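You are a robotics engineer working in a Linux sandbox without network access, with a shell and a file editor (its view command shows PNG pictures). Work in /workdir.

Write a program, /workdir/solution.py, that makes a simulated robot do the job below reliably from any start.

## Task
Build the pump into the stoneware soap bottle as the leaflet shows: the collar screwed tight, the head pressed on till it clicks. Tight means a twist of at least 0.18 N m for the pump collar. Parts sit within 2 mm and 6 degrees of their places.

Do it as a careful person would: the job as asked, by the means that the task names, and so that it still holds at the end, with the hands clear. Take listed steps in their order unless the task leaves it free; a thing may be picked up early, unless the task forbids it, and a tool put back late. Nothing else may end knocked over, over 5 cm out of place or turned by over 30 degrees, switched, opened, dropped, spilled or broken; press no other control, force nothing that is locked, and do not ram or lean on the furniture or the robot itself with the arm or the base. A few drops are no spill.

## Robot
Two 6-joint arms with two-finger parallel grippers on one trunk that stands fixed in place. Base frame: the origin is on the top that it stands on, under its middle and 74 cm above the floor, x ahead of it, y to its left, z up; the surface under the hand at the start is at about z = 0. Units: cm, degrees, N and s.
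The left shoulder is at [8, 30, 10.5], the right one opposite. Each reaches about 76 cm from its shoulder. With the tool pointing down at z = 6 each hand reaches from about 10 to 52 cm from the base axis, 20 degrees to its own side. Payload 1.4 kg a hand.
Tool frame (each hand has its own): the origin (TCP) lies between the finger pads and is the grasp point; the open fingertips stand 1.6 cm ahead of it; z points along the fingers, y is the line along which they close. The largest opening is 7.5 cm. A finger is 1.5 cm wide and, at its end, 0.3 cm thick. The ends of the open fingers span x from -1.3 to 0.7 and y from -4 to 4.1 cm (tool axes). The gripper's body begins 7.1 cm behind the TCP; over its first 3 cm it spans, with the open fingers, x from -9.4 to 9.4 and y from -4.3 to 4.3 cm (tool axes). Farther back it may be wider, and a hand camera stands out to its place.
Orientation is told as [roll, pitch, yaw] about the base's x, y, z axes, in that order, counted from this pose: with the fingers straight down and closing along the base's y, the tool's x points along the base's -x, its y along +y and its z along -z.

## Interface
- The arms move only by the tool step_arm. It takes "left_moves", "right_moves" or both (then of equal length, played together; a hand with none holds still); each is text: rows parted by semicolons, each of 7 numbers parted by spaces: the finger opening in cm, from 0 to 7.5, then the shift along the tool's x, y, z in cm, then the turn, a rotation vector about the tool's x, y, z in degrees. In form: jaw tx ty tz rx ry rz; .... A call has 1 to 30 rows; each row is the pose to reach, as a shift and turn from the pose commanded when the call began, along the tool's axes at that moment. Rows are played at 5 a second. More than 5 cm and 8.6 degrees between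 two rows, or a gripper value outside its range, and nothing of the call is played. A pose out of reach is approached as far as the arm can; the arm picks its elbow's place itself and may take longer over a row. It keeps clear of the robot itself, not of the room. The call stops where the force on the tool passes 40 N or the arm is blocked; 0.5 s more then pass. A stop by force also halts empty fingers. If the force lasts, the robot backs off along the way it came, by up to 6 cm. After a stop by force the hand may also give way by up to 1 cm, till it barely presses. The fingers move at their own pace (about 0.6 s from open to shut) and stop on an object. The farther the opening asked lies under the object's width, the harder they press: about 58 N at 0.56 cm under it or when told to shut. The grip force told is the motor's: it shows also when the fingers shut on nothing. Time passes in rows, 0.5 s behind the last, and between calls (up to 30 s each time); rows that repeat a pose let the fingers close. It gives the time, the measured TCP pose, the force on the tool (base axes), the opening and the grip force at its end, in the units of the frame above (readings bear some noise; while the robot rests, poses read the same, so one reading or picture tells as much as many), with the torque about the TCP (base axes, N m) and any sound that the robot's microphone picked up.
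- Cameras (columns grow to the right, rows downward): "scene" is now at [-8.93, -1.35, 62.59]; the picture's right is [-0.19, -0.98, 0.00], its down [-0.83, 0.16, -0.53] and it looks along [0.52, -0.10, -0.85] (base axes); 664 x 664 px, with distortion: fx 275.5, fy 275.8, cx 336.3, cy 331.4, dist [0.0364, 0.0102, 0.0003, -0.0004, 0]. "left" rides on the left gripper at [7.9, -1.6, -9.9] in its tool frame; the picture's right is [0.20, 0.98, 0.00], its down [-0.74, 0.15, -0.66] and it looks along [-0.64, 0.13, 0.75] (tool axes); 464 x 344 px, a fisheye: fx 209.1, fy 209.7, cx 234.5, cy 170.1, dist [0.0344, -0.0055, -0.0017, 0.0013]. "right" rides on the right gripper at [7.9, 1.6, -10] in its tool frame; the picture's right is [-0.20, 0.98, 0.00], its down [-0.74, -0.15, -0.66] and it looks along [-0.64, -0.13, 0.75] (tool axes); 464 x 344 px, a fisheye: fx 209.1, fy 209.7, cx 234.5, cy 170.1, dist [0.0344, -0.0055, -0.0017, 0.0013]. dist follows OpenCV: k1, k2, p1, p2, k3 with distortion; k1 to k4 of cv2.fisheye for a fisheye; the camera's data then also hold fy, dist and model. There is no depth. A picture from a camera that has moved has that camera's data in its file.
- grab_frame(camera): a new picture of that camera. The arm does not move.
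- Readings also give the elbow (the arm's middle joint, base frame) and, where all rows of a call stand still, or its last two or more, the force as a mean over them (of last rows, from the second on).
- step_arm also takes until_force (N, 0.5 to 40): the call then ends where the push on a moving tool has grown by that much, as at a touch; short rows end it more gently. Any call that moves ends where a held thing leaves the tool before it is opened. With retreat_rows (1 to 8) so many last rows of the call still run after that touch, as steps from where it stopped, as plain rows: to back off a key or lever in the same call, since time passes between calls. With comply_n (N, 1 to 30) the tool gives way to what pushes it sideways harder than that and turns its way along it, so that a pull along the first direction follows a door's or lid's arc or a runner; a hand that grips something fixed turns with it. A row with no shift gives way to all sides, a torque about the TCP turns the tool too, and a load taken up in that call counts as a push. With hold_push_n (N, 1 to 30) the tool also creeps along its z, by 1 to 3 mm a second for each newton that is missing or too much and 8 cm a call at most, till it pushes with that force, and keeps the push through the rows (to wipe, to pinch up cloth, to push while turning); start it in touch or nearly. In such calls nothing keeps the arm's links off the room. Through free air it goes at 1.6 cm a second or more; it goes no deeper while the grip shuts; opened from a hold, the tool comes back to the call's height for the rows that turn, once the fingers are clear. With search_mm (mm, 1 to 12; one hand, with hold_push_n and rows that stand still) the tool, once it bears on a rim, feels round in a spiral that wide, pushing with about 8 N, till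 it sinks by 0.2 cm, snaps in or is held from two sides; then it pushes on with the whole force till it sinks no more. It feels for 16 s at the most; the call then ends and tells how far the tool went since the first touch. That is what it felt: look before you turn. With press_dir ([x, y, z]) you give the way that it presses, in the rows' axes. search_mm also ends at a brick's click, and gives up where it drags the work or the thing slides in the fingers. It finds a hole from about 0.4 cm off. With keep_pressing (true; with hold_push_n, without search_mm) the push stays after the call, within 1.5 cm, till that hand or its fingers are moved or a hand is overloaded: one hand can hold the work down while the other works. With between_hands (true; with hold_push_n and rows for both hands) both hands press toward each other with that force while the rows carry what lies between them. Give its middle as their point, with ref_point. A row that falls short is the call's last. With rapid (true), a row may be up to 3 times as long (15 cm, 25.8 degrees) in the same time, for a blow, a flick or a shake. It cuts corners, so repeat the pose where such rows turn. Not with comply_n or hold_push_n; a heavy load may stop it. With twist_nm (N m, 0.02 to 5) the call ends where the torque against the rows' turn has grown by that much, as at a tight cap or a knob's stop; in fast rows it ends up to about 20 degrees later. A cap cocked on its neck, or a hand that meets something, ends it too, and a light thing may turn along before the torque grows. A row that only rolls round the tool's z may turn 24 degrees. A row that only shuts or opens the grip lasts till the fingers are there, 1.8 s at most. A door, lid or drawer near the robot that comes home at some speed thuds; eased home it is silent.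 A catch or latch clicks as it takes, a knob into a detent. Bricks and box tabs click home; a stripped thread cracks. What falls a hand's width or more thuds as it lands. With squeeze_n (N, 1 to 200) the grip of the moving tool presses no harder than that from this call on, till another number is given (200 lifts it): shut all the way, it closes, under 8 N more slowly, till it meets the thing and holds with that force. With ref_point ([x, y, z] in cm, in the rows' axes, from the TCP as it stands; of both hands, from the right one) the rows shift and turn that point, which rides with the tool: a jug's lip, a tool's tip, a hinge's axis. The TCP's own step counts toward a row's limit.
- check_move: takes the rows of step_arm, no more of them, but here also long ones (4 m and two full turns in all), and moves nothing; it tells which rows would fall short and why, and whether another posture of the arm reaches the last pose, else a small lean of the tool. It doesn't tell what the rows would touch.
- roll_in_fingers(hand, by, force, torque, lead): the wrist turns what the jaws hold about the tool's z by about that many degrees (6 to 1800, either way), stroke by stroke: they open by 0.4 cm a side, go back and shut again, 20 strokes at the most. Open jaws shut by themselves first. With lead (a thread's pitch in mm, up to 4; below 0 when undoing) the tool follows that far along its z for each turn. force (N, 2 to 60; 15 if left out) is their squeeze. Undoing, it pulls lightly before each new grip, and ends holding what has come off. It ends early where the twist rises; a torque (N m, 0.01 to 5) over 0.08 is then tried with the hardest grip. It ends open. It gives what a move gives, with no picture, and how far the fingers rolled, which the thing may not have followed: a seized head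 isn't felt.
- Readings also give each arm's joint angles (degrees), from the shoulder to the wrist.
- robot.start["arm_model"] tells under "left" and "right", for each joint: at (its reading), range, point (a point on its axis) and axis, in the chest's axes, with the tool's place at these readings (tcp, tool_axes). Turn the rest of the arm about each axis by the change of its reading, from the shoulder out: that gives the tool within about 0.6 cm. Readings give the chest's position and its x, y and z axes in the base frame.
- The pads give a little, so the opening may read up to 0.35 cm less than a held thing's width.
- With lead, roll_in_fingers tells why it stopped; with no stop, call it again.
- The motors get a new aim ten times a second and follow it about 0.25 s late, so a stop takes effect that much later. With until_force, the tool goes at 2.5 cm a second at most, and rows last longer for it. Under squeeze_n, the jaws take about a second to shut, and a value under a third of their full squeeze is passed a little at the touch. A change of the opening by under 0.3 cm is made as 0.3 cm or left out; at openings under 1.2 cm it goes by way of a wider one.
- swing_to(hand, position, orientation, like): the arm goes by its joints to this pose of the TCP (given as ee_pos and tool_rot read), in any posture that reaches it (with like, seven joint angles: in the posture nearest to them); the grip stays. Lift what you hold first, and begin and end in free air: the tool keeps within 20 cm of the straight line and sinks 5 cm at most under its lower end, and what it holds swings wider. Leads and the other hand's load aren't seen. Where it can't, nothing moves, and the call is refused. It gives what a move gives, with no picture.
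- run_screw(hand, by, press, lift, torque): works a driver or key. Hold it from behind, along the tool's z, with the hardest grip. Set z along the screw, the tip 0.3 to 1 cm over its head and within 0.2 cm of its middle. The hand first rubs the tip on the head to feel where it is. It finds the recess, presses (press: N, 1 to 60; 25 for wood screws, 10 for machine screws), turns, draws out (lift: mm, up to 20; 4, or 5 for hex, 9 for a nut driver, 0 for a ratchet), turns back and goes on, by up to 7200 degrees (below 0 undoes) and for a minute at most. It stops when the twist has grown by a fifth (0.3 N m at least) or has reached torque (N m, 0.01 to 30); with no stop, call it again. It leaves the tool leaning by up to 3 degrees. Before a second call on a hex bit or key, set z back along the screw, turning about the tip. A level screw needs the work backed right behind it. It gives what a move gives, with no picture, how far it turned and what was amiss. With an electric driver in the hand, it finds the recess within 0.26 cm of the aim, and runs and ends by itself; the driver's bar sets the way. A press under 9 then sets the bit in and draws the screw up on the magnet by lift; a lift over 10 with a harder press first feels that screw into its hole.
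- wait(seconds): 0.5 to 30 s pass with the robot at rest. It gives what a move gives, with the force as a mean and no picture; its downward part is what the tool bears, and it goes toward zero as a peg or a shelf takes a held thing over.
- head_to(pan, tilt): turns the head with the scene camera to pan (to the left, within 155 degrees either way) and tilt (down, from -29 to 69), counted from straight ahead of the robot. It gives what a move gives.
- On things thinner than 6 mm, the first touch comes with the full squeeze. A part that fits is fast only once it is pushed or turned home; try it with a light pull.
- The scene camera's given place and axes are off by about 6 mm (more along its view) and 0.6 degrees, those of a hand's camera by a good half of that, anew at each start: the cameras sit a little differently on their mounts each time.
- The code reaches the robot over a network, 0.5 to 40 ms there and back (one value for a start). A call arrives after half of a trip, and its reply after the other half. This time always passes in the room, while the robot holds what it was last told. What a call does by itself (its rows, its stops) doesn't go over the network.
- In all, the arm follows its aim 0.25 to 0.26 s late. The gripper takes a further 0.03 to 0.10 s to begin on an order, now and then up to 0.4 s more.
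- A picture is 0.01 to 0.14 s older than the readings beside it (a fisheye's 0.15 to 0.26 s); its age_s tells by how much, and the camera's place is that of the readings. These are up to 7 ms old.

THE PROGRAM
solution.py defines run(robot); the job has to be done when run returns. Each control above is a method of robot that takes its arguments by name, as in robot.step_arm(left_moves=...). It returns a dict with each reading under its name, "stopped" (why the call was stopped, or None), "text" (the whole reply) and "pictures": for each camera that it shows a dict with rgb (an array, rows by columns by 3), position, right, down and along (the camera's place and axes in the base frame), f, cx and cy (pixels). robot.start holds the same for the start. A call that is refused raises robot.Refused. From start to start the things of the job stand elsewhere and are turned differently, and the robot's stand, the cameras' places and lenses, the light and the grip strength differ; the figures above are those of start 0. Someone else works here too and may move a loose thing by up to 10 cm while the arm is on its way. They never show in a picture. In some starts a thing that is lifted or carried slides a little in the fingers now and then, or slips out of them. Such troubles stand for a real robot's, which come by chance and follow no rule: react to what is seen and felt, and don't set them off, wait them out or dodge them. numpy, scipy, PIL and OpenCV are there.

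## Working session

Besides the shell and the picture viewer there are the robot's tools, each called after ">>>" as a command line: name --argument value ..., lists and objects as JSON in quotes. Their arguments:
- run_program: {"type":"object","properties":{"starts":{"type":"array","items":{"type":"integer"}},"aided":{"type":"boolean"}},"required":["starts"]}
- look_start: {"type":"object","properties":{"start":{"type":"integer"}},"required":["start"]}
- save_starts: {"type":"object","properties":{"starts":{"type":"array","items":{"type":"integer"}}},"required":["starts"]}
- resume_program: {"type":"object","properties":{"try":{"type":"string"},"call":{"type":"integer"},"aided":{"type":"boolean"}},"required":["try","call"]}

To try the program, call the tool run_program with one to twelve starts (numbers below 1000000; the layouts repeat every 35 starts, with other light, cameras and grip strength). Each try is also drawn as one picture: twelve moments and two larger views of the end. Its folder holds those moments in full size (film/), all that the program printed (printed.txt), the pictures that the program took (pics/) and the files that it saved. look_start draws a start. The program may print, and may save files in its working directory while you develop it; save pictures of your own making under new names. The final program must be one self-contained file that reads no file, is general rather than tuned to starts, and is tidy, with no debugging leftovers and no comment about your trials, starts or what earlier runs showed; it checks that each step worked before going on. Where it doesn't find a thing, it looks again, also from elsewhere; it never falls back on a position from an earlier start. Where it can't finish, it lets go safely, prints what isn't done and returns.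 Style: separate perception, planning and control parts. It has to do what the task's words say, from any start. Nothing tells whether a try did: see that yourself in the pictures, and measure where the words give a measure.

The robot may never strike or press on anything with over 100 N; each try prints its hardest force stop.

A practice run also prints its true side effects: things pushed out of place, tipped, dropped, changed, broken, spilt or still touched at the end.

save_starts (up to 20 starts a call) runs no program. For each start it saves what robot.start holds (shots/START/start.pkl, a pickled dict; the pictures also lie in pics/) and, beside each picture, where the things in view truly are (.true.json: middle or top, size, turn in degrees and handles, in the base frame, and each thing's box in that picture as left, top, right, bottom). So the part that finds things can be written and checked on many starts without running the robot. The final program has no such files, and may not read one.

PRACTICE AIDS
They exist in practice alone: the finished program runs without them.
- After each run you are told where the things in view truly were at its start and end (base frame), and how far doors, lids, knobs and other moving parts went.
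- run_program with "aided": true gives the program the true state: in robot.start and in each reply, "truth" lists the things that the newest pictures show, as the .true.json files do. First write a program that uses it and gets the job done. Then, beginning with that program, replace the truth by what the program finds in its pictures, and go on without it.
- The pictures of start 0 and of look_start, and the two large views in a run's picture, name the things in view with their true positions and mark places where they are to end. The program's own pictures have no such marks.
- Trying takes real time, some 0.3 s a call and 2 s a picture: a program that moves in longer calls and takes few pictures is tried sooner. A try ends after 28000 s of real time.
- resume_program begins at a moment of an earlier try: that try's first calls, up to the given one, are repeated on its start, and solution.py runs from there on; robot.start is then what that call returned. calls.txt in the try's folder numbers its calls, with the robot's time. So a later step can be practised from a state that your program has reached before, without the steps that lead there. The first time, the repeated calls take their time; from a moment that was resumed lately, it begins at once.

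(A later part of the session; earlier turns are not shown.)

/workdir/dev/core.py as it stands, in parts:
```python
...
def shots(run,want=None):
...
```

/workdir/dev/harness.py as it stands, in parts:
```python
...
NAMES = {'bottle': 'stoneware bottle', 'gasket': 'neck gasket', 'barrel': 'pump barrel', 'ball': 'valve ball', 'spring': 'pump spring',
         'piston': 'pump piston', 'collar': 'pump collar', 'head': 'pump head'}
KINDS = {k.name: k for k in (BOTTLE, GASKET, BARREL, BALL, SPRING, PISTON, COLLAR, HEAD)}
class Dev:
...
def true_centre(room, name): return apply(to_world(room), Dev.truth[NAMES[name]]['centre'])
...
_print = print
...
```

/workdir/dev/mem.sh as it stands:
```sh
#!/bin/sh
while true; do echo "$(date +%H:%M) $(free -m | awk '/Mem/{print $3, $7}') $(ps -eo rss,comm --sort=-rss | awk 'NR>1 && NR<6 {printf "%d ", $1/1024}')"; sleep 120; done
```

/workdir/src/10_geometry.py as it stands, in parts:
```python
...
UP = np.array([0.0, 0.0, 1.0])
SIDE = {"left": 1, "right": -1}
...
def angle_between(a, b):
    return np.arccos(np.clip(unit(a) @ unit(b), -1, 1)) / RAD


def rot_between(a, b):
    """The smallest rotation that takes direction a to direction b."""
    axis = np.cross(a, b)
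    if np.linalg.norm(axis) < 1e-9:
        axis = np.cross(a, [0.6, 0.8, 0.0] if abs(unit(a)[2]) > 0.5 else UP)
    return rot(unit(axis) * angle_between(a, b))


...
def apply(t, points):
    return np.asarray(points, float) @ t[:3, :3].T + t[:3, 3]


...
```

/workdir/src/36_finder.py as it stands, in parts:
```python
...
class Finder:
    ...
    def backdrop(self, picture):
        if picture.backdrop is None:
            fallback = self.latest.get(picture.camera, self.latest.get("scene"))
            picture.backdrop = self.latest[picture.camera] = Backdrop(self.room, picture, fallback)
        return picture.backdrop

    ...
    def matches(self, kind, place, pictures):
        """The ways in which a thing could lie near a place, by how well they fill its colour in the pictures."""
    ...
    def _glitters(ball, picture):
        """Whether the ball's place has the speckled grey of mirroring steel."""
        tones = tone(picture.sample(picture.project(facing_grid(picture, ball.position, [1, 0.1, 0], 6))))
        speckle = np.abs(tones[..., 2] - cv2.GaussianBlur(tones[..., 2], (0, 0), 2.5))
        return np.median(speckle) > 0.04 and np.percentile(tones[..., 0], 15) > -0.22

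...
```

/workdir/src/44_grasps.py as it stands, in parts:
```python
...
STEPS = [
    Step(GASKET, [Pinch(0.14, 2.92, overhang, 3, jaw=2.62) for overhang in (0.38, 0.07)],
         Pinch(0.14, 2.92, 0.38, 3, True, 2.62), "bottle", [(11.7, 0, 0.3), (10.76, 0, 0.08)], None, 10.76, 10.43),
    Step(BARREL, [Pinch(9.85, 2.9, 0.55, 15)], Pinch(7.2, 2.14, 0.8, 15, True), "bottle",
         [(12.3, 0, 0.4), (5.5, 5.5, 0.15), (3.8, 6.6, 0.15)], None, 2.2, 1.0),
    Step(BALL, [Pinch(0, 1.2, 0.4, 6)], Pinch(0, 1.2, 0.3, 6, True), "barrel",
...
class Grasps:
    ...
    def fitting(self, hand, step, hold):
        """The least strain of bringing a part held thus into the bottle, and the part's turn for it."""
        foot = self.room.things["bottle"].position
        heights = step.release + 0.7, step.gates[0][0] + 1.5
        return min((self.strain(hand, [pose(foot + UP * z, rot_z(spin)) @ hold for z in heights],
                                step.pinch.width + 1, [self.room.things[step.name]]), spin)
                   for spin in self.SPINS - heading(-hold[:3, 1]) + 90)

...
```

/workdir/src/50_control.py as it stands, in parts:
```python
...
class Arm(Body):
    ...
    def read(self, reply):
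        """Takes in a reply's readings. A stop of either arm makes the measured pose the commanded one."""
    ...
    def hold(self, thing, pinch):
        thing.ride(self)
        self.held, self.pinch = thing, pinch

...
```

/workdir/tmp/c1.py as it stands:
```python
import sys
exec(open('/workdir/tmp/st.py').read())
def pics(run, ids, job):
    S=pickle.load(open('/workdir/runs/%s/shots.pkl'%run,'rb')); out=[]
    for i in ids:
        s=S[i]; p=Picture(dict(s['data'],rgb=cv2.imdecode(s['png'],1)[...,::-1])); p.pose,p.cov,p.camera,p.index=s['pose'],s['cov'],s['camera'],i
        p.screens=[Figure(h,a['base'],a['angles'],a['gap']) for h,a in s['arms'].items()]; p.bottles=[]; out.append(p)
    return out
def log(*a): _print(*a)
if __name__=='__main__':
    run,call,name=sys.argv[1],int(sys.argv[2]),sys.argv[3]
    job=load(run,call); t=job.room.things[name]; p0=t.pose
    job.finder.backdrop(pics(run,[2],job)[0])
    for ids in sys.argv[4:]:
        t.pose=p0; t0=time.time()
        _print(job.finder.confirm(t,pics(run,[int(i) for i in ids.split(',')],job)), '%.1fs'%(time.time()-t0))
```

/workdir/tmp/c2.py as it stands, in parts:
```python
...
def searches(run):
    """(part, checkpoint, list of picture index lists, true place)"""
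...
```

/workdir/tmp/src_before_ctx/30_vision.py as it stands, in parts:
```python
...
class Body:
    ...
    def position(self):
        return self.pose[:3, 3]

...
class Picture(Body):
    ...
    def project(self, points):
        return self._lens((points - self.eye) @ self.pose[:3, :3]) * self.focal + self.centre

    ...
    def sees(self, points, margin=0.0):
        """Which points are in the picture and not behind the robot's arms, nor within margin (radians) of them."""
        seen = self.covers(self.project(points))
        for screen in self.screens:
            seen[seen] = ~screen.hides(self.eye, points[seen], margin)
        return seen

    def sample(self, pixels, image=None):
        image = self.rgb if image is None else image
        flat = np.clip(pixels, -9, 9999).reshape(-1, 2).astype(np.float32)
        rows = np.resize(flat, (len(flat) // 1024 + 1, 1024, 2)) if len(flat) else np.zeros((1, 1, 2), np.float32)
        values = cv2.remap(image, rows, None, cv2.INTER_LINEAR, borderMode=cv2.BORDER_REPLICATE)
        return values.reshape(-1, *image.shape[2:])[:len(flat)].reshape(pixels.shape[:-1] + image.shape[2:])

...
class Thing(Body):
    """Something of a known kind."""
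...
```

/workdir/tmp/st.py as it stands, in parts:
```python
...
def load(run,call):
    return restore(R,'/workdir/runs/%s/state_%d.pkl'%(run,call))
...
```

```bash
cd /workdir; cat dev/harness.py dev/f1.py tmp/st.py tmp/c3.py dev/sum.sh dev/g.sh dev/r.sh; cat src/31_kinds.py
```

```text
import pickle, time, traceback, os, io
np.set_printoptions(precision=2, suppress=True, linewidth=220)
NAMES = {'bottle': 'stoneware bottle', 'gasket': 'neck gasket', 'barrel': 'pump barrel', 'ball': 'valve ball', 'spring': 'pump spring',
         'piston': 'pump piston', 'collar': 'pump collar', 'head': 'pump head'}
KINDS = {k.name: k for k in (BOTTLE, GASKET, BARREL, BALL, SPRING, PISTON, COLLAR, HEAD)}
class Dev:
    truth = {}; shots = []; calls = 0; tag = None; t0 = time.time(); time = 0; worker = job = None; pictures = []; trace = []; fits = []; reply = None
_log = open('log.txt', 'w')
def log(*a): print('[%d %.0fs]' % (Dev.calls, Dev.time), *a, file=_log, flush=True)
_call = Link.call
def call(self, name, **kw):
    r = _call(self, name, **kw)
    if r is None: log('REFUSED', name, {k: v for k, v in kw.items() if 'moves' not in k}); return r
    Dev.calls += 1; Dev.time = r.get('time_s', Dev.time); Dev.reply = r
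    for t in r.get('truth', []): Dev.truth[t['name']] = dict(t, call=Dev.calls)
    odd = [l for l in r['text'].split('\n') if l and not l.startswith(('time_s', 'left', 'right', 'chest', 'head pan', 'stops so far')) or 'reach' in l]
    if name != 'grab_frame':
        if r['stopped'] or odd: log('NOTE', name, r['stopped'], odd)
        Dev.trace.append((Dev.calls, name, {h: (a.command, a.reading, a.force, a.moment, a.gap) for h, a in self.arms.items()}))
    return r
Link.call = call
_develop = Eyes.develop
def develop(self, camera, data):
    p = _develop(self, camera, data)
    p.index = len(Dev.shots); Dev.pictures = Dev.pictures[-30:] + [p]
    Dev.shots.append(dict(camera=camera, data={k: v for k, v in data.items() if k != 'rgb'}, png=cv2.imencode('.png', data['rgb'][..., ::-1])[1], pose=p.pose, cov=p.cov, tag=Dev.tag, call=Dev.calls,
        arms={h: dict(base=a.base, angles=a.angles, gap=a.gap, reading=a.reading, lag=a.lag, mount=a.calibration.mount, held=a.held and a.held.kind.name, grasp=a.held and a.held.seat) for h, a in self.arms.items()},
        truth=dict(Dev.truth), board=self.room.board.pose, things={n: t.pose for n, t in self.room.things.items()}, built=list(self.room.built), support=self.room.board.support * self.room.board.points))
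    return p
Eyes.develop = develop
def dump():
    pickle.dump(Dev.shots, open('shots.pkl', 'wb')); pickle.dump(dict(trace=Dev.trace, fits=Dev.fits), open('trace.pkl', 'wb'))
    log('real %.0f s cpu %.0f s, %d calls, %d pictures' % (time.time() - Dev.t0, time.process_time(), Dev.calls, len(Dev.shots)))
def to_world(room):
    B = Dev.truth['blue work board']
    return room.board.pose @ inverse(pose([*B['centre'][:2], 0], rot_z(B['yaw'] + 90)))
def true_centre(room, name): return apply(to_world(room), Dev.truth[NAMES[name]]['centre'])
def rel(name):
    """true centre of a part relative to the bottle's foot"""
    if NAMES[name] not in Dev.truth: return ''
    T, B = Dev.truth[NAMES[name]], Dev.truth[NAMES['bottle']]
    return 'TRUE %s origin %s tilt %s yaw %s (call %d) bottle %s tilt %s yaw %s' % (name, np.array(T['centre']) - B['centre'] + [0, 0, 5.2 - KINDS[name].middle[2]], T['tilt'], T['yaw'], T.get('call', 0), B['centre'], B['tilt'], B['yaw'])
def err(t):
    W = Dev.worker
    if NAMES.get(t.kind.name) not in Dev.truth or 'blue work board' not in Dev.truth: return ''
    T = Dev.truth[NAMES[t.kind.name]]
    return 'err %s%s' % (apply(t.pose, t.kind.middle) - true_centre(Dev.job.room, t.kind.name), ' T%.0f' % T['tilt'] if T['tilt'] > 1 else '')
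def note(what, *a):
    if what == 'measured':
        things, pictures = a
        Dev.fits.append(dict(things=[(t.kind.name, t.pose, t.cov) for t in things], pictures=[(p.index, p.pose) for p in pictures]))
        log('  measured #%d pics' % (len(Dev.fits) - 1), [p.index for p in pictures], *['| %s %.2f/%d t%.1f %s' % (t.kind.name, t.support, t.points, angle_between(t.axis, UP), err(t)) for t in things])
    elif what in ('before grip', 'gripped', 'lifted'):
        step, arm, tool = a
        log(what, step.name, 'pad off', apply(arm.tool, PAD) - apply(tool, PAD), 'gap', arm.gap, 'q', arm.angles.round(0), 'lag', arm.lag)
    elif what == 'gate':
        step, arm, goal, off = a
        log(what, step.name, 'off', off, 'turn', difference(arm.tool, goal)[3:], 'gap', arm.gap, rel(step.name))
    elif what in ('dipped', 'stroke'):
        step, arm, *rest = a
        log(what, step.name, np.array(rest), 'lag', arm.lag, rel(step.name))
    elif what == 'way':
        step, way = a
        log('WAY', step.name, 'cost %.1f' % way.cost, way.hand, 'spare' if way.pinch is step.spare else step.pinches.index(way.pinch), 'lean %.0f' % angle_between(way.hold[:3, 2], -UP), 'open', way.opening, 'cpu %.0f' % time.process_time())
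    elif what == 'found':
        name, m = a
        log('found', name, *(['NONE'] if m.pose is None else ['fit %.2f at' % m.fit, m.pose[:3, 3], 't%.0f' % angle_between(m.pose[:3, 2], UP), err(Thing(KINDS[name], m.pose))]))
    elif what == 'rival':
        name, m, t = a
        log('  rival', name, 'score %.2f fit %.2f t%.0f -> t%.0f support %.2f' % (m.score, m.fit, angle_between(m.pose[:3, 2], UP), angle_between(t.axis, UP), t.support))
    elif what == 'seat':
        log('SEAT', a[0].name, np.array(a[1:]), rel(a[0].name))
    elif what == 'inside':
        log('inside', a[0].name, 'pic', len(Dev.shots) - 1, np.array(a[1:]), rel(a[0].name))
    elif what == 'tighten':
        turn, twist, other, arm, holder, start = a
        log('  tighten turn %.1f twist %.3f holder %.3f' % (turn, twist, other), 'read %.1f' % -difference(arm.tool, start)[5], 'F', arm.force, holder.force, 'M', arm.moment, holder.moment)
    elif what == 'tightening':
        log('TIGHTENING', a[0], a[1][:3, 3], a[1][:3, 2])
    else: log(what, *[round(x, 2) if isinstance(x, float) else x for x in a])
_print = print
def print(*a, **k):
    _print(*a, **k)
    if 'file' not in k: log('SAYS', *a)
_build = Job.build
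def build(self, step):
    Dev.tag = step.name; Dev.worker = self.worker; checkpoint(step.name); _build(self, step)
Job.build = build
_screw = Screwer.screw
def screw(self, step):
    Dev.tag = 'screw'; checkpoint('screw'); _screw(self, step)
Screwer.screw = screw
_tighten = Screwer.tighten
def tighten(self, step):
    Dev.tag = 'tighten'; checkpoint('tighten'); return _tighten(self, step)
Screwer.tighten = tighten
_survey = Job.survey
def survey(self, arm):
    tag, Dev.tag = Dev.tag, 'survey'; r = _survey(self, arm); Dev.tag = tag; return r
Job.survey = survey
def run(robot):
    try:
        if robot.start.get('time_s', 0) > 1:
            job = restore(robot, RESUME)
            try:
                for step in STEPS:
                    if step.name in job.to_do: job.build(step)
            except Trouble as trouble: print(trouble)
            job.clear_away(); print('to do', job.to_do)
        else:
            for t in robot.start.get('truth', []): Dev.truth[t['name']] = dict(t, call=0)
            Dev.job = Job(robot); Dev.job.run()
    except Exception:
        log(traceback.format_exc()); _print(traceback.format_exc()[-700:])
    finally:
        for n in KINDS: log('END', rel(n))
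        dump()
SHARED = STEPS + [p for s in STEPS for p in (*s.pinches, s.spare)] + [BODY_PINCH]
class _P(pickle.Pickler):
    def persistent_id(s, o):
        if o is Dev.job.link.robot: return 'robot'
        if isinstance(o, (Step, Pinch)) and o in SHARED: return 'shared:%d' % SHARED.index(o)
        if isinstance(o, Backdrop): return 'none'
        if isinstance(o, Kind) and o.name in KINDS: return 'kind:' + o.name
        if isinstance(o, type) or callable(o) and hasattr(o, '__code__'):
            if globals().get(o.__name__) is o: return 'global:' + o.__name__
def checkpoint(name):
    f = io.BytesIO(); _P(f).dump((Dev.job, Dev.truth, Dev.calls, Dev.time)); open('state_%d.pkl' % Dev.calls, 'wb').write(f.getvalue()); log('CHECKPOINT', name, Dev.calls)
def restore(robot, path):
    class U(pickle.Unpickler):
        def persistent_load(s, i): return robot if i == 'robot' else None if i == 'none' else SHARED[int(i[7:])] if i.startswith('shared:') else KINDS[i[5:]] if i.startswith('kind:') else globals()[i[7:]]
    Dev.job, Dev.truth, Dev.calls, Dev.time = U(open(path, 'rb')).load(); Dev.worker = Dev.job.worker; Dev.job.finder.latest = {}
    log('restored', Dev.time, robot.start.get('time_s'))
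    return Dev.job

# practice only: drops each listed part once on its way to the bottle
DROPS = {'gasket': 0.6, 'barrel': 0.0, 'ball': 0.75, 'spring': 0.9, 'piston': 0.9}
_rng = np.random.default_rng(int(time.time() * 1000) % 100000 + os.getpid())
_todo = {n for n, p in DROPS.items() if _rng.uniform() < p}
_follow = Arm.follow
def follow(self, path, pace=2.5, hold=1, **kw):
    if self.held is not None and self.held.kind.name in _todo and pace == 2.8:
        name = self.held.kind.name; _todo.discard(name)
        share = _rng.uniform(0.02, 0.8); mid = self.angles + share * (path[0] - self.angles)
        _follow(self, [mid], pace, 0)
        self.jaw = self.pinch.width + 1; part = self.release()
        self.play([self.command] * 3)
        log('DROPPED', name, part.position); self.jaw = 0.0 if name != 'gasket' else 2.62; self.play([self.command] * 3)
        raise Slipped(f"the {name} slipped out of the fingers", self)
    return _follow(self, path, pace, hold, **kw)
Arm.follow = follow
del STEPS[5:]
Fitter.on_stem = lambda self, thing: False
import sys,pickle,glob,os
os.makedirs('/tmp/w',exist_ok=True);os.chdir('/tmp/w')
for f in sorted(glob.glob('/workdir/src/*.py'))+['/workdir/dev/harness.py']: exec(compile(open(f).read(),f,'exec'))
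class R: start={}
def load(run,call):
    return restore(R,'/workdir/runs/%s/state_%d.pkl'%(run,call))
def fits(run): return pickle.load(open('/workdir/runs/%s/trace.pkl'%run,'rb'))['fits']
import sys
exec(open('/workdir/tmp/c2.py').read().split("\nif __name__=='__main__':\n  for")[0])
ims=[]
for run in sys.argv[2:]:
    run='036_start'+run
    for name,cp,first,hand,ref,T in searches(run):
        if name not in sys.argv[1]: continue
        job=load(run,cp); F=job.finder; job.room.things.pop(name); Dev.truth=T; c=true_centre(job.room,name)
        P=pics(run,[first,ref],job); res=[]
        def note(w,n,place,v): res.append('%s%.3f%s'%('*' if np.linalg.norm((place-c)[:2])<2.5 else '',v,place[:2].round(0)))
        t0=time.time(); list(F.newcomers(KINDS[name],*P))
        _print(run[-3:],name,c.round(0),T[NAMES[name]]['call'],*res,'%.1fs'%(time.time()-t0))
#!/bin/sh
# one line a run: dips by part, sayings, real time
for d in /workdir/runs/$1*; do
  printf "%s dips" ${d##*_}; for p in spring piston collar head; do printf " %s" $(grep -c "dipped $p" $d/log.txt); done
  printf " gates %s twist %s " $(grep -c "] gate" $d/log.txt) $(grep "tighten turn" $d/log.txt | tail -1 | sed 's/.*twist \([^ ]*\) holder \([^ ]*\).*/\1\/\2/')
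  grep "END TRUE \(gasket\|ball\|spring\|collar\|head\)" $d/log.txt | sed 's/.*origin \[ *[^ ]* *[^ ]* *\([^] ]*\) *\].*/\1/' | tr '\n' ' '
  grep -c "snap" $d/log.txt | tr '\n' ' '; tail -1 $d/log.txt | sed 's/.*real/real/; s/ cpu.*//'
done
#!/bin/sh
# g.sh run pattern width count
grep "$2" /workdir/runs/$1/log.txt | grep -v "None \['stops so far: [0-9]*'\]" | sed 's/  */ /g; s/\[ /[/g; s/(call [0-9]*) //' | cut -c1-${3:-170} | head -${4:-25}
#!/bin/sh
# r.sh run from to [width]
awk -F'[[ ]' -v a=$2 -v b=$3 '$2>=a && $2<=b' /workdir/runs/$1/log.txt | grep -v "None \['stops so far: [0-9]*'\]\|found bottle NONE" | sed 's/  */ /g; s/\[ /[/g; s/(call [0-9]*) //; s/ bottle \[.*//' | cut -c1-${4:-200}


def soft(value, width):
    """0 well below zero, 1 well above it."""
    return 0.5 + 0.5 * np.tanh(value / width)


def blueness(rgb):
    return np.log((rgb[..., 2] + 8) / (rgb[..., 0] + 8))


def any_borders(inner, outer):
    return 1.0


def board_borders(inner, outer):
    return (soft(blueness(inner) + 0.03, 0.06) * soft(-0.08 - blueness(outer), 0.06)
            * soft(blueness(inner) - blueness(outer) - 0.25, 0.08)
            * soft(np.minimum(inner.max(-1), outer.max(-1)) - 50, 10))


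def black_borders(inner, outer):
    return soft(outer.max(-1) / (inner.max(-1) + 10) - 1.35, 0.15) * soft(120 - inner.max(-1), 15)


def white_borders(inner, outer):
    return soft(0.3 - np.abs(blueness(inner) + 0.05), 0.05) * soft(inner.max(-1) - 30, 12)


def blue_borders(inner, outer):
    return soft(blueness(inner) - 0.45, 0.1) * soft(blueness(inner) - blueness(outer) - 0.15, 0.08)


def brass_borders(inner, outer):
    return soft(-0.1 - blueness(inner), 0.1) * soft(blueness(outer) - blueness(inner), 0.15)


def wood_borders(inner, outer):
    return soft(-0.25 - blueness(inner), 0.08) * soft(blueness(outer) - blueness(inner) - 0.2, 0.1)


class Kind:
    """What is known of a thing: its solids, and how its edges look."""

    def __init__(self, name, solids, borders, contrast=0.5, opaque=True):
        self.name, self.solids, self.borders, self.contrast, self.opaque = name, solids, borders, contrast, opaque
        self.shell = np.vstack([solid.shell() for solid in solids])
        self.middle = (self.shell.min(0) + self.shell.max(0)) / 2
        self.radius = np.linalg.norm(self.shell - self.middle, axis=1).max() + 0.1


def tube(start, end, radius):
    """A closed cylinder between two points."""
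    start, end = np.array(start, float), np.array(end, float)
    length = np.linalg.norm(end - start)
    return Lathe([(0, 0), (radius, 0), (radius, length), (0, length)], pose(start, rot_between(UP, end - start)))


BOARD = Kind("board", [Slab()], board_borders, 0.2)
BOTTLE = Kind("bottle", [Lathe([(0, 0), (2.75, 0), (2.9, 0.15), (2.9, 8.0), (2.77, 8.45), (2.3, 8.76), (1.47, 8.82),
                                (1.47, 10.35), (1.42, 10.4), (1.14, 10.4), (1.14, 6), (0, 6)], creases=[9])],
              white_borders)
GASKET = Kind("gasket", [Lathe([(1.1, 0), (1.41, 0), (1.46, 0.05), (1.46, 0.22), (1.41, 0.27), (1.1, 0.27)])],
              black_borders)
BARREL = Kind("barrel", [Lathe([(0, 0), (0.3, 0), (0.3, 5.12), (1.07, 5.81), (1.07, 9.7), (1.455, 9.7), (1.455, 10),
                                (1.065, 10), (1.065, 10.79), (0.82, 10.79), (0.82, 7.1), (0, 7.1)], creases=[9])],
              white_borders, 0.3)
BALL = Kind("ball", [Lathe([(0.6 * np.sin(a), -0.6 * np.cos(a)) for a in np.linspace(0, np.pi, 13)])], any_borders)
SPRING = Kind("spring", [tube([0, 0, 0], [0, 0, 2.2], 0.72)], any_borders, opaque=False)
PISTON = Kind("piston", [Lathe([(0, 0), (0.7, 0), (0.745, 0.05), (0.745, 0.9), (0.7, 0.96), (0.49, 0.96), (0.49, 3.54),
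                                (0.45, 3.58), (0, 3.58)])], blue_borders)
COLLAR = Kind("collar", [Lathe([(1.57, 0), (1.88, 0), (1.88, 2.56), (1.83, 2.61), (1.27, 2.61), (1.27, 2.93),
                                (0.56, 2.93), (0.56, 2.3), (1.57, 2.3)], creases=[6])], brass_borders)
HEAD = Kind("head", [Lathe([(0.52, 0), (0.85, 0), (0.85, 0.96), (1.16, 0.96), (1.28, 1.08), (1.28, 2.02), (1.1, 2.2),
                            (0, 2.2), (0, 0.95), (0.52, 0.95)]),
                     tube([1.1, 0, 1.63], [3.75, 0, 1.63], 0.32), tube([3.65, 0, 1.66], [4.2, 0, 1.25], 0.32)],
            brass_borders)


def finger_pair(gap):
    return Kind("fingers", [loft(*[(z, x0, x1, side * (y0 + gap / 2), side * (y1 + gap / 2))
                                   for z, x0, x1, y0, y1 in sections])
                            for side in (1, -1) for sections in (FINGER_TIP, FINGER_ROOT)], black_borders, 0.3)


def peg(radius, height):
    return Kind("peg", [tube([0, 0, 0], [0, 0, height], radius)], wood_borders)


BLOCK = Kind("block", [loft((0, -2, 2, -2, 2), (3.6, -2, 2, -2, 2))], wood_borders)
PEG_SEATS = {GASKET: (-5.5, 7.5, 2.12), BALL: (-6.0, -8.0, 2.95)}  # on the board, as are the fixtures' places
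FIXTURES = [(BLOCK, (6, 13)), (peg(1.12, 0.9), PEG_SEATS[GASKET][:2]), (peg(0.6, 1.15), PEG_SEATS[BALL][:2]),
            (peg(0.42, 0.82), (-4.5, 14)), (peg(0.42, 0.6), (5.5, -14))]
```

```bash
cd /workdir; pkill -f dev/mem.sh; cat tmp/c2.py; ls runs | grep 036; sh dev/g.sh 036_start146 "DROPPED\|SAYS\|found ball\|WAY ball\|rival ball\|fill ball" 150 40
```

```text
import sys
src=open('/workdir/tmp/c1.py').read().split("if __name__")[0]; exec(src)
def log(*a): pass
def searches(run):
    """(part, checkpoint, list of picture index lists, true place)"""
    L=open('/workdir/runs/%s/log.txt'%run).read().split('\n'); S=pickle.load(open('/workdir/runs/%s/shots.pkl'%run,'rb')); out=[]; cp=None
    for i,l in enumerate(L):
        if 'CHECKPOINT' in l: cp=l.split()[-2:]
        if 'slipped out' in l and 'SAYS' in l:
            c=int(l[1:].split()[0]); ends=[int(x[1:].split()[0]) for x in L[i:] if '] found '+cp[0] in x]
            first=[k for k,s in enumerate(S) if s['call']==ends[0]][0]
            nxt=[int(x[1:].split()[0]) for x in L[i+1:] if '] gripped' in x or 'CHECKPOINT' in x or 'END' in x][0]
            hand=[k for k,s in enumerate(S) if c<s['call']<nxt and s['tag']=='survey' and s['camera']!='scene'][:6]
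            ref=[k for k,s in enumerate(S) if s['camera']=='scene' and s['tag'] is None][-1]
            T=[s['truth'] for s in S if s['call']<=nxt][-1]
            out.append((cp[0],int(cp[1]),first,hand,ref,T))
    return out
if __name__=='__main__':
  for run in sys.argv[2:]:
    run='036_start'+run
    for name,cp,first,hand,ref,T in searches(run):
        if name not in sys.argv[1]: continue
        job=load(run,cp); F=job.finder; job.room.things.pop(name); Dev.truth=T; c=true_centre(job.room,name)
        for ids in [[first]]+[[first]+hand]*bool(hand):
            P=pics(run,ids,job); F.backdrop(P[0])
            res=[]
            for place,views in F._places(KINDS[name],P,4):
                m=F.matches(KINDS[name],place,views)[0] if views else None
                res.append('%s%.2f(t%.0f)'%('*' if np.linalg.norm((place-c)[:2])<2 else '',m.fit,angle_between(m.pose[:3,2],UP)) if m else '-')
            _print(run[-3:],name,len(ids),c.round(0),*res)
036_start141
036_start144
036_start146
036_start147
036_start149
036_start152
036_start157
036_start160
[58 108s] DROPPED gasket [35.97 0.97 17.84]
[59 109s] SAYS the gasket slipped out of the fingers
[177 282s] fill ball 0.10609557 0.048855096
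[177 282s] WAY ball cost 0.3 left 0 lean 23 open 2.5 cpu 47
[183 296s] fill ball 0.7765366 0.40347573
[190 312s] DROPPED ball [31.45 25.13 17.98]
[191 315s] SAYS the ball slipped out of the fingers
[198 323s] found ball NONE
[209 343s] found ball NONE
[221 368s] found ball fit 0.34 at [39.08 13.11 1.79] t0 err [7.93 -11.82 1.19] T4
[224 373s] rival ball score 0.49 fit 0.61 t0 -> t0 support 0.00
[224 373s] SAYS no hand can get at the ball
[229 392s] found ball NONE
[242 424s] found ball NONE
[253 444s] found ball fit 0.42 at [36.5 14.39 1.79] t0 err [5.35 -10.54 1.19] T4
[256 448s] rival ball score 0.52 fit 0.46 t0 -> t0 support 0.00
[256 448s] SAYS no hand can get at the ball
[261 461s] found ball NONE
[273 484s] found ball NONE
[286 512s] found ball NONE
[289 517s] fill ball 0.0 0.061949
[289 517s] WAY ball cost 0.3 left 0 lean 23 open 2.5 cpu 90
[295 530s] fill ball 0.0 0.43385273
[295 530s] SAYS the ball is not where it was seen
[301 540s] found ball NONE
[312 564s] found ball fit 0.49 at [39.73 12.65 1.79] t0 err [8.58 -12.29 1.19] T4
[315 569s] rival ball score 0.71 fit 0.69 t0 -> t0 support 0.00
[315 569s] SAYS no hand can get at the ball
[320 582s] found ball NONE
[331 603s] found ball NONE
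[343 628s] found ball fit 0.47 at [37.08 14.48 1.79] t0 err [5.93 -10.46 1.19] T4
[346 634s] rival ball score 0.21 fit 0.47 t0 -> t0 support 0.00
[346 634s] SAYS no hand can get at the ball
[351 647s] found ball NONE
[362 668s] found ball NONE
[374 691s] found ball NONE
[377 696s] fill ball 0.0 0.25982836
[377 696s] SAYS the ball is not where it was seen
[382 701s] found ball NONE
[393 724s] found ball NONE
```

```bash
cd /workdir; cat tmp/c1.py; cat > tmp/v1.py <<'E'
import sys
exec(open('/workdir/tmp/c2.py').read().split("\nif __name__=='__main__':\n  for")[0])
rows=[]
for run in sys.argv[2:]:
    run='036_start'+run
    S=pickle.load(open('/workdir/runs/%s/shots.pkl'%run,'rb'))
    for name,cp,first,hand,ref,T in searches(run):
        if name not in sys.argv[1]: continue
        job=load(run,cp); Dev.truth=T; c=true_centre(job.room,name)
        cand=[]
        for k in range(first,len(S)):
            s=S[k]
            if s['tag'] not in (name,'survey'): break
            if s['camera']=='scene' and k!=first: continue
            if any(a['held'] for a in s['arms'].values()): break
            p=pics(run,[k],job)[0]
            if p.sees(c[None])[0]: cand.append((np.linalg.norm(p.eye-c) if k!=first else 0,k,p))
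        cand.sort(key=lambda x:x[0]); ims=[]
        for d,k,p in cand[:7]:
            ax=rot_between(UP,c-p.eye); g=np.linspace(-3.5,3.5,140)
            im=p.sample(p.project(c+g[:,None,None]*ax[:,0]+g[:,None]*ax[:,1])).astype(np.uint8).copy()
            cv2.putText(im,'%s %d %.0f'%(run[-3:],k,d),(2,12),0,0.42,(255,0,0),1); ims.append(im)
        rows.append(np.hstack(ims+[np.zeros((140,140,3),np.uint8)]*(7-len(ims))))
cv2.imwrite('/workdir/tmp/v.png',np.vstack(rows)[...,::-1])
E
python3 tmp/v1.py ball,gasket 141 144 146 147 149 152 157 160 2>&1 | tail -3
```

```text
import sys
exec(open('/workdir/tmp/st.py').read())
def pics(run, ids, job):
    S=pickle.load(open('/workdir/runs/%s/shots.pkl'%run,'rb')); out=[]
    for i in ids:
        s=S[i]; p=Picture(dict(s['data'],rgb=cv2.imdecode(s['png'],1)[...,::-1])); p.pose,p.cov,p.camera,p.index=s['pose'],s['cov'],s['camera'],i
        p.screens=[Figure(h,a['base'],a['angles'],a['gap']) for h,a in s['arms'].items()]; p.bottles=[]; out.append(p)
    return out
def log(*a): _print(*a)
if __name__=='__main__':
    run,call,name=sys.argv[1],int(sys.argv[2]),sys.argv[3]
    job=load(run,call); t=job.room.things[name]; p0=t.pose
    job.finder.backdrop(pics(run,[2],job)[0])
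    for ids in sys.argv[4:]:
        t.pose=p0; t0=time.time()
        _print(job.finder.confirm(t,pics(run,[int(i) for i in ids.split(',')],job)), '%.1fs'%(time.time()-t0))
```

View /workdir/tmp/v.png

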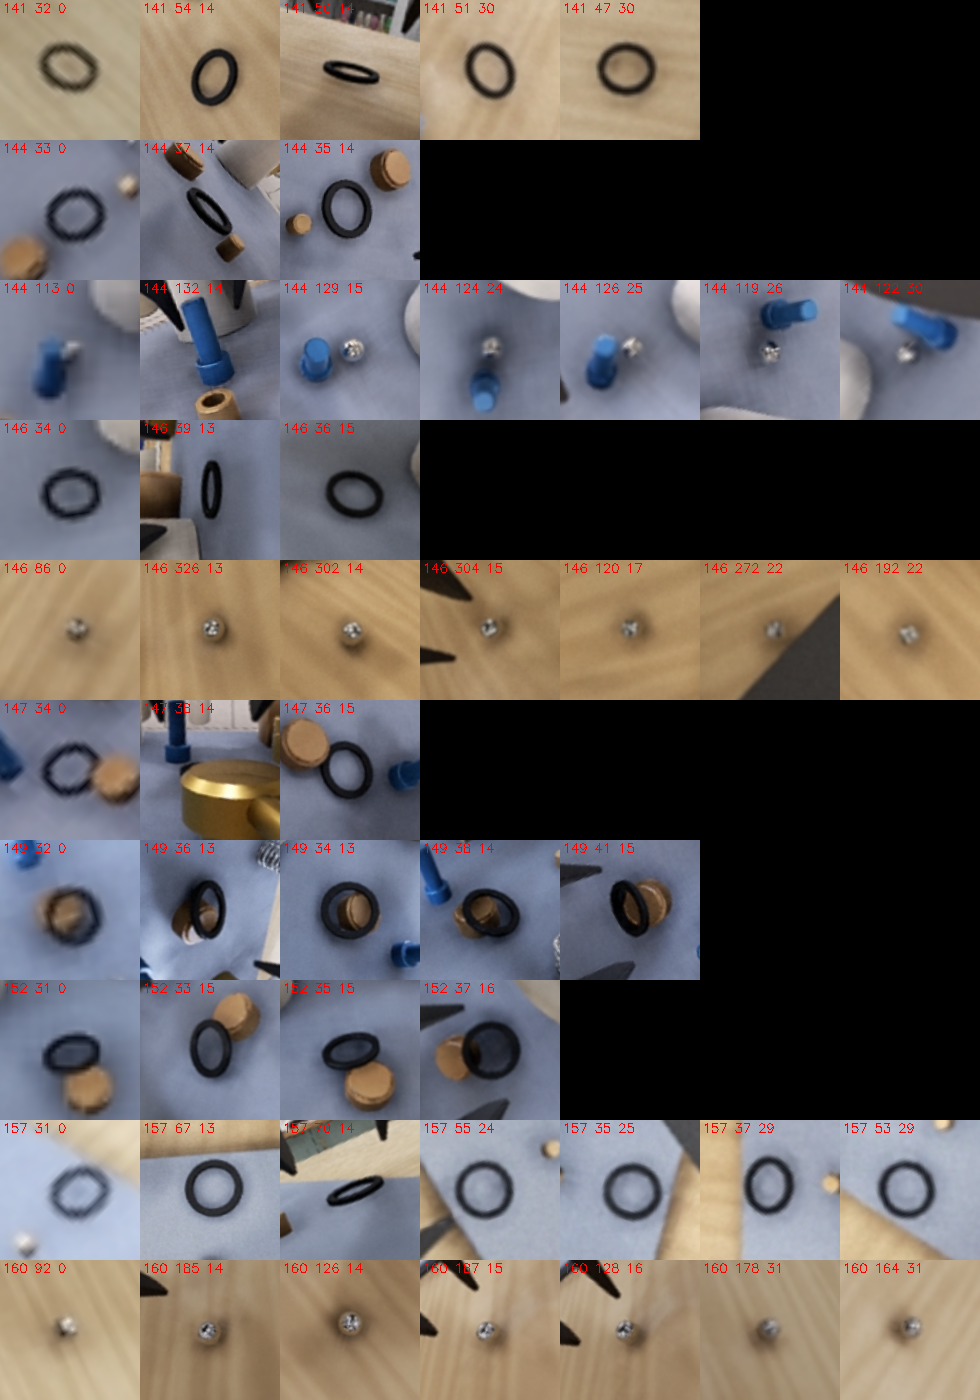

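```bash
cd /workdir; cat > tmp/c4.py <<'E'
import sys
exec(open('/workdir/tmp/c2.py').read().split("\nif __name__=='__main__':\n  for")[0])
CASES={'146ball':[[326],[302],[304],[120],[326,302]],'160ball':[[185],[126],[187],[185,126]],'144ball':[[129],[129,132],[124,126]],
'141gasket':[[54],[56],[54,56]],'144gasket':[[37],[35],[35,37]],'146gasket':[[39],[36],[36,39]],'147gasket':[[36],[36,38]],'149gasket':[[34],[36],[34,36]],'152gasket':[[33],[33,35]],'157gasket':[[67],[70],[67,70]]}
for key,sets in CASES.items():
    if len(sys.argv)>1 and not any(a in key for a in sys.argv[1:]): continue
    run='036_start'+key[:3]
    for name,cp,first,hand,ref,T in searches(run):
        if name!=key[3:]: continue
        job=load(run,cp); F=job.finder; job.room.things.pop(name); Dev.truth=T; c=true_centre(job.room,name); F.backdrop(pics(run,[first],job)[0]); out=[]
        for ids in sets:
            P=pics(run,ids,job); m=F.matches(KINDS[name],c+[0.4,-0.4,0],P)[0]; t=Thing(KINDS[name],m.pose)
            out.append('%s fit %.2f t%.0f e%s%s'%(ids,m.fit,angle_between(t.axis,UP),(apply(t.pose,t.kind.middle)-c).round(1)[:2],' G%d'%F._glitters(t,P[0]) if name=='ball' else ''))
        _print(key,'T%.0f'%T[NAMES[name]]['tilt'],' | '.join(out)); break
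E
python3 tmp/c4.py 2>&1 | tail -14
```

```text
146ball T4 [326] fit 0.44 t0 e[-0.   0.3] G0 | [302] fit 0.46 t0 e[0.2 0. ] G0 | [304] fit 0.45 t0 e[-0.   0.3] G0 | [120] fit 0.43 t0 e[0.1 0.1] G0 | [326, 302] fit 0.44 t0 e[0. 0.] G0
160ball T60 [185] fit 0.48 t0 e[0.3 0.1] G0 | [126] fit 0.47 t0 e[ 0.3 -0.4] G0 | [187] fit 0.44 t0 e[0.4 0.4] G0 | [185, 126] fit 0.46 t0 e[ 0.2 -0.1] G0
144ball T5 [129] fit 0.54 t0 e[0.2 0. ] G1 | [129, 132] fit 0.47 t0 e[0.1 0.1] G1 | [124, 126] fit 0.58 t0 e[0.1 0. ] G1
141gasket T0 [54] fit 0.80 t2 e[ 0.1 -0.4] | [56] fit 0.78 t2 e[-0.1  0.1] | [54, 56] fit 0.62 t2 e[ 0.1 -0.4]
144gasket T0 [37] fit 0.77 t0 e[ 0.1 -0.1] | [35] fit 0.76 t3 e[-0.1  0.1] | [35, 37] fit 0.72 t2 e[-0.1  0.1]
146gasket T0 [39] fit 0.81 t2 e[0. 0.] | [36] fit 0.80 t3 e[-0.   0.3] | [36, 39] fit 0.78 t0 e[0.  0.3]
147gasket T180 [36] fit 0.78 t4 e[-0.1  0.1] | [36, 38] fit 0.70 t1 e[-0.1  0.1]
149gasket T30 [34] fit 0.65 t9 e[ 0.1 -0.2] | [36] fit 0.49 t8 e[ 0.1 -0.2] | [34, 36] fit 0.56 t9 e[ 0.1 -0.2]
152gasket T25 [33] fit 0.69 t20 e[-0.   0.2] | [33, 35] fit 0.73 t27 e[-0.  0.]
157gasket T0 [67] fit 0.70 t4 e[-0.2  0.1] | [70] fit 0.78 t2 e[-0.4  0.1] | [67, 70] fit 0.71 t1 e[-0.1  0.1]
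```

```bash
cd /workdir; sh dev/g.sh 036_start152 "DROPPED\|SAYS\|WAY gasket\|gripped gasket\|before grip\|gasket 0" 190 32;  sh dev/g.sh 036_start160 "DROPPED\|fill ball\|SAYS" 150 14
```

```text
[40 67s] measured #0 pics [26] | gasket 0.81/127 t0.8 err [-0.05 0.03 -0.02]
[40 67s] fill gasket 0.8153237 0.33631745
[40 67s] WAY gasket cost 0.2 right 0 lean 15 open 4.22 cpu 17
[44 74s] measured #1 pics [28] | gasket 0.74/111 t0.9 err [-0.06 0.04 -0.02]
[44 74s] fill gasket 0.8087566 0.2682832
[47 79s] before grip gasket pad off [0.04 0. 0.03] gap 4.17 q [59. 13. 20. 42. 0. 1.] lag [0.11 -0.99 0.12 -0.17 -0.18 0.22]
[48 82s] gripped gasket pad off [0.04 0.01 0.04] gap 2.85 q [59. 13. 20. 42. 0. 1.] lag [0.11 -0.98 0.12 -0.18 -0.18 0.22]
[52 88s] DROPPED gasket [26.17 -1.16 9.2 ]
[53 89s] SAYS the gasket slipped out of the fingers
[62 104s] measured #2 pics [33] | gasket 0.97/116 t24.5 err [-0.01 0.07 0.01] T25
[65 109s] measured #3 pics [33, 35] | gasket 0.97/231 t24.2 err [-0.03 0.04 0.04] T25
[65 109s] WAY gasket cost 0.4 right 0 lean 30 open 4.22 cpu 23
[69 118s] measured #4 pics [37] | gasket 0.83/107 t24.1 err [0.04 0.04 0.01] T25
[69 118s] fill gasket 0.9459846 0.59350497
[71 121s] before grip gasket pad off [-0.02 -0.07 -0.04] gap 4.21 q [66. 21. 13. 58. -5. -79.] lag [0.08 0.93 0.1 -0.73 -0.18 0.1 ]
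[72 124s] gripped gasket pad off [-0. 0.01 -0.11] gap 2.65 q [66. 21. 13. 58. -5. -79.] lag [0.07 0.82 0.1 -0.52 -0.19 0.1 ]
[74 126s] measured #5 pics [38] | bottle 0.90/120 t0.1 err [-0.06 0.02 0.01] | gasket 0.00/103 t24.0 err [-0.1 -1.31 3.04] T31
[75 127s] SAYS the gasket has not come up with the fingers
[80 135s] measured #6 pics [40] | gasket 0.86/107 t25.1 err [0.02 0.03 -0.05] T26
[83 143s] measured #7 pics [40, 42] | gasket 0.88/227 t24.9 err [0.02 0.05 -0.07] T26
[83 143s] WAY gasket cost 0.1 left 0 lean 30 open 4.22 cpu 29
[90 162s] measured #8 pics [45] | gasket 0.86/105 t25.0 err [0.02 0.11 -0.05] T26
[90 162s] fill gasket 0.9927471 0.6505907
[92 165s] before grip gasket pad off [-0.05 0.03 -0.05] gap 4.21 q [-68. 15. 20. 53. 3. 104.] lag [0.09 0.87 0.05 -0.74 -0.13 -0.54]
[93 168s] gripped gasket pad off [-0.02 -0.03 -0.05] gap 2.65 q [-68. 15. 20. 53. 3. 104.] lag [0.07 0.88 0.03 -0.56 -0.1 -0.54]
[95 170s] measured #9 pics [46] | bottle 0.89/258 t0.0 err [0.05 0.05 -0. ] | gasket 0.86/105 t26.4 err [-0.03 -0.03 -0.04] T25
[105 190s] measured #11 pics [50, 51] | bottle 0.83/292 t0.0 err [0.04 0.09 0. ] | gasket 0.07/266 t0.9 err [4.88 -7.57 12.38] T26
[109 196s] measured #12 pics [52, 53] | bottle 0.80/267 t0.0 err [0.04 0.1 0. ] | gasket 0.19/240 t9.0 err [4.81 -7.51 9.92] T26
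[113 199s] measured #13 pics [54, 55] | bottle 0.84/294 t0.0 err [0.05 0.11 0. ] | gasket 0.00/249 t0.3 err [4.81 -7.67 11.08] T26
[117 202s] measured #14 pics [56, 57] | bottle 0.81/262 t0.0 err [0.05 0.11 0. ] | gasket 0.17/243 t4.8 err [4.93 -7.5 9.79] T26
[124 210s] measured #15 pics [58, 59] | bottle 0.84/250 t0.0 err [0.06 0.11 0.01] | gasket 0.09/252 t1.0 err [4.62 -7.87 10.07] T26
[128 213s] measured #16 pics [60, 61] | bottle 0.85/257 t0.0 err [0.06 0.12 0.01] | gasket 0.11/242 t1.1 err [4.72 -7.79 9.97] T26
[101 171s] SAYS the barrel slipped out of the fingers
[190 286s] fill ball 0.60840446 0.4583573
[196 299s] fill ball 0.66838706 0.4378307
[206 314s] DROPPED ball [31.34 0.87 8.94]
[207 316s] SAYS the ball slipped out of the fingers
[242 387s] fill ball 0.0 0.43011227
[242 387s] SAYS the ball is not where it was seen
[277 450s] fill ball 0.3567594 0.9520904
[277 450s] SAYS the ball is not where it was seen
[308 510s] fill ball 0.0 0.21795158
[314 523s] fill ball 0.0 0.49178204
[314 523s] SAYS the ball is not where it was seen
[348 601s] fill ball 0.0 0.5111802
[348 601s] SAYS the ball is not where it was seen
```

```bash
cd /workdir; cat > tmp/f2.py <<'E'
exec(open('/workdir/tmp/st.py').read())
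for run in sorted(glob.glob('/workdir/runs/03[356]_*')):
    cps=sorted(int(f.split('_')[-1][:-4]) for f in glob.glob(run+'/state_*.pkl'))
    if not cps: continue
    job=load(run.split('/')[-1],cps[0]); G=job.worker.grasps; st=STEPS[0]
    _print(run[-12:],job.room.things['bottle'].position.round(0),*['%s %s'%(h[0],[round(float(G.fitting(h,st,st.pinches[1].hold(0,l))[0]),1) for l in (-22.5,-15,-7.5,0,7.5,15,22.5)]) for h in SIDE])
E
python3 tmp/f2.py 2>&1 | tail -30 | head -12
```

```text
/033_start29 [41.  4.  1.] l [1.0, inf, inf, inf, inf, 0.9, 0.0] r [0.6, inf, inf, inf, inf, inf, 0.0]
/033_start30 [38. -6.  1.] l [inf, inf, inf, inf, inf, inf, inf] r [0.8, 1.4, inf, inf, inf, 0.7, 0.0]
/033_start32 [33. -8.  1.] l [0.3, 1.1, inf, inf, inf, inf, 0.0] r [0.0, 0.3, 0.9, inf, 0.8, 0.0, 0.0]
/033_start38 [ 32. -13.   1.] l [inf, inf, inf, inf, inf, inf, inf] r [0.0, 0.6, 1.1, inf, 0.8, 0.0, 0.0]
/033_start45 [35. -3.  1.] l [0.7, 1.0, inf, inf, inf, 1.6, 0.0] r [0.0, 0.1, 0.9, inf, 1.5, 0.0, 0.0]
/033_start49 [43. 12.  1.] l [0.0, 0.6, 1.3, inf, inf, 0.0, 0.0] r [inf, inf, inf, inf, inf, inf, inf]
/033_start50 [34.  3.  1.] l [0.7, 1.4, inf, inf, inf, 1.3, 0.0] r [0.6, 1.0, inf, inf, inf, 0.9, 0.0]
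/033_start51 [41. -4.  1.] l [1.3, inf, inf, inf, inf, inf, 2.5] r [1.2, 1.5, inf, inf, inf, inf, 0.0]
/033_start53 [39. -4.  1.] l [1.0, inf, inf, inf, inf, inf, 1.0] r [0.0, 0.3, 1.0, inf, 1.4, 0.0, 0.0]
/033_start56 [37. -5.  1.] l [1.1, inf, inf, inf, inf, inf, 0.0] r [0.1, 0.7, 1.4, inf, inf, 0.0, 0.0]
/033_start58 [41. 10.  1.] l [0.0, 0.6, inf, inf, inf, 0.1, 0.0] r [inf, inf, inf, inf, inf, inf, inf]
/033_start59 [38.  3.  1.] l [0.0, 0.4, 1.3, inf, inf, 0.0, 0.0] r [0.2, 0.7, inf, inf, inf, 2.2, 0.0]
```

```bash
cd /workdir; cat > tmp/v2.py <<'E'
import sys,pickle,cv2,numpy as np
ims=[]
for a in sys.argv[1:]:
    run,ids=a.split(':'); S=pickle.load(open('/workdir/runs/%s/shots.pkl'%run,'rb'))
    for i in ids.split(','):
        im=cv2.imdecode(S[int(i)]['png'],1)
        im=cv2.resize(im[110:270,130:340],None,fx=1.6,fy=1.6,interpolation=cv2.INTER_CUBIC) if im.shape[0]<400 else cv2.resize(im,(336,256))
        cv2.putText(im,'%s %s'%(run[-3:],i),(2,14),0,0.5,(0,0,255),1); ims.append(im)
ims+=[0*ims[0]]*(-len(ims)%4)
cv2.imwrite('/workdir/tmp/v.png',np.vstack([np.hstack(ims[i:i+4]) for i in range(0,len(ims),4)]))
E
for r in 141 144 146 147 149 157; do echo $r; sh dev/g.sh 036_start$r "WAY gasket\|gripped gasket\|SAYS.*gasket\|CHECKPOINT barrel" 90 12 | tail -n +4; done; python3 tmp/v2.py 036_start152:37,38,45,46
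```

```text
141
[69 121s] SAYS the gasket is not where it was seen
[99 177s] WAY gasket cost 3.2 right 1 lean 53 open 4.22 cpu 35
[115 203s] gripped gasket pad off [-0.07 0.18 0.45] gap 2.62 q [14. 3. 52. -14. -16. 14.] 
[178 289s] SAYS the gasket is not to be seen in its place
[225 382s] SAYS the gasket is not to be seen in its place
[269 464s] SAYS the gasket is not to be seen in its place
[316 562s] SAYS the gasket is not to be seen in its place
[361 646s] SAYS the gasket is not to be seen in its place
[405 734s] SAYS the gasket is not to be seen in its place
144
[69 114s] WAY gasket cost 2.1 left 1 lean 53 open 4.22 cpu 23
[79 134s] gripped gasket pad off [-0.05 -0.08 -0.16] gap 2.48 q [-37. -26. 70. -4. -13. 8.
[82 138s] SAYS the gasket has not come up with the fingers
[87 144s] WAY gasket cost 2.0 left 1 lean 53 open 4.22 cpu 27
[91 153s] WAY gasket cost 2.2 left 1 lean 53 open 4.22 cpu 30
[100 166s] gripped gasket pad off [-0.07 -0.02 -0.08] gap 2.48 q [-21. 12. 32. 57. -51. 10
[103 169s] SAYS the gasket has not come up with the fingers
[111 184s] WAY gasket cost 2.0 right 1 lean 53 open 4.22 cpu 34
[124 209s] gripped gasket pad off [0.03 0.03 0.01] gap 2.47 q [67. 14. 36. -10. -15. 12.] 
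146
[70 130s] WAY gasket cost 3.2 right 1 lean 53 open 4.22 cpu 23
[82 154s] gripped gasket pad off [-0.06 0.03 -0.04] gap 2.48 q [32. 19. 26. 16. 46. -51.] 
[107 188s] CHECKPOINT barrel 107
147
[72 128s] WAY gasket cost 2.0 left 1 lean 53 open 4.22 cpu 22
[82 148s] gripped gasket pad off [0.05 0.06 -0.08] gap 2.66 q [-37. -27. 70. 1. 23. -21.] 
[85 152s] SAYS the gasket has not come up with the fingers
[90 161s] WAY gasket cost 2.1 right 1 lean 53 open 4.22 cpu 26
[97 178s] WAY gasket cost 2.3 right 1 lean 53 open 4.22 cpu 28
149
[74 152s] WAY gasket cost 0.0 right 0 lean 30 open 4.22 cpu 28
[84 175s] gripped gasket pad off [-0.03 0.03 -0.06] gap 2.9 q [71. 28. -0. 63. 2. -64.] la
[109 209s] CHECKPOINT barrel 109
157
[89 171s] SAYS the gasket is not where it was seen
[121 242s] WAY gasket cost 1.9 right 1 lean 53 open 4.22 cpu 42
[135 272s] gripped gasket pad off [0.06 0.08 0.03] gap 2.48 q [69. 37. 1. 8. -31. 29.] lag
[138 275s] SAYS the gasket has not come up with the fingers
[147 291s] SAYS the gasket is not where it was seen
[180 354s] SAYS no hand can get at the gasket
[214 425s] SAYS no hand can get at the gasket
[248 504s] SAYS no hand can get at the gasket
[282 579s] SAYS no hand can get at the gasket
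```

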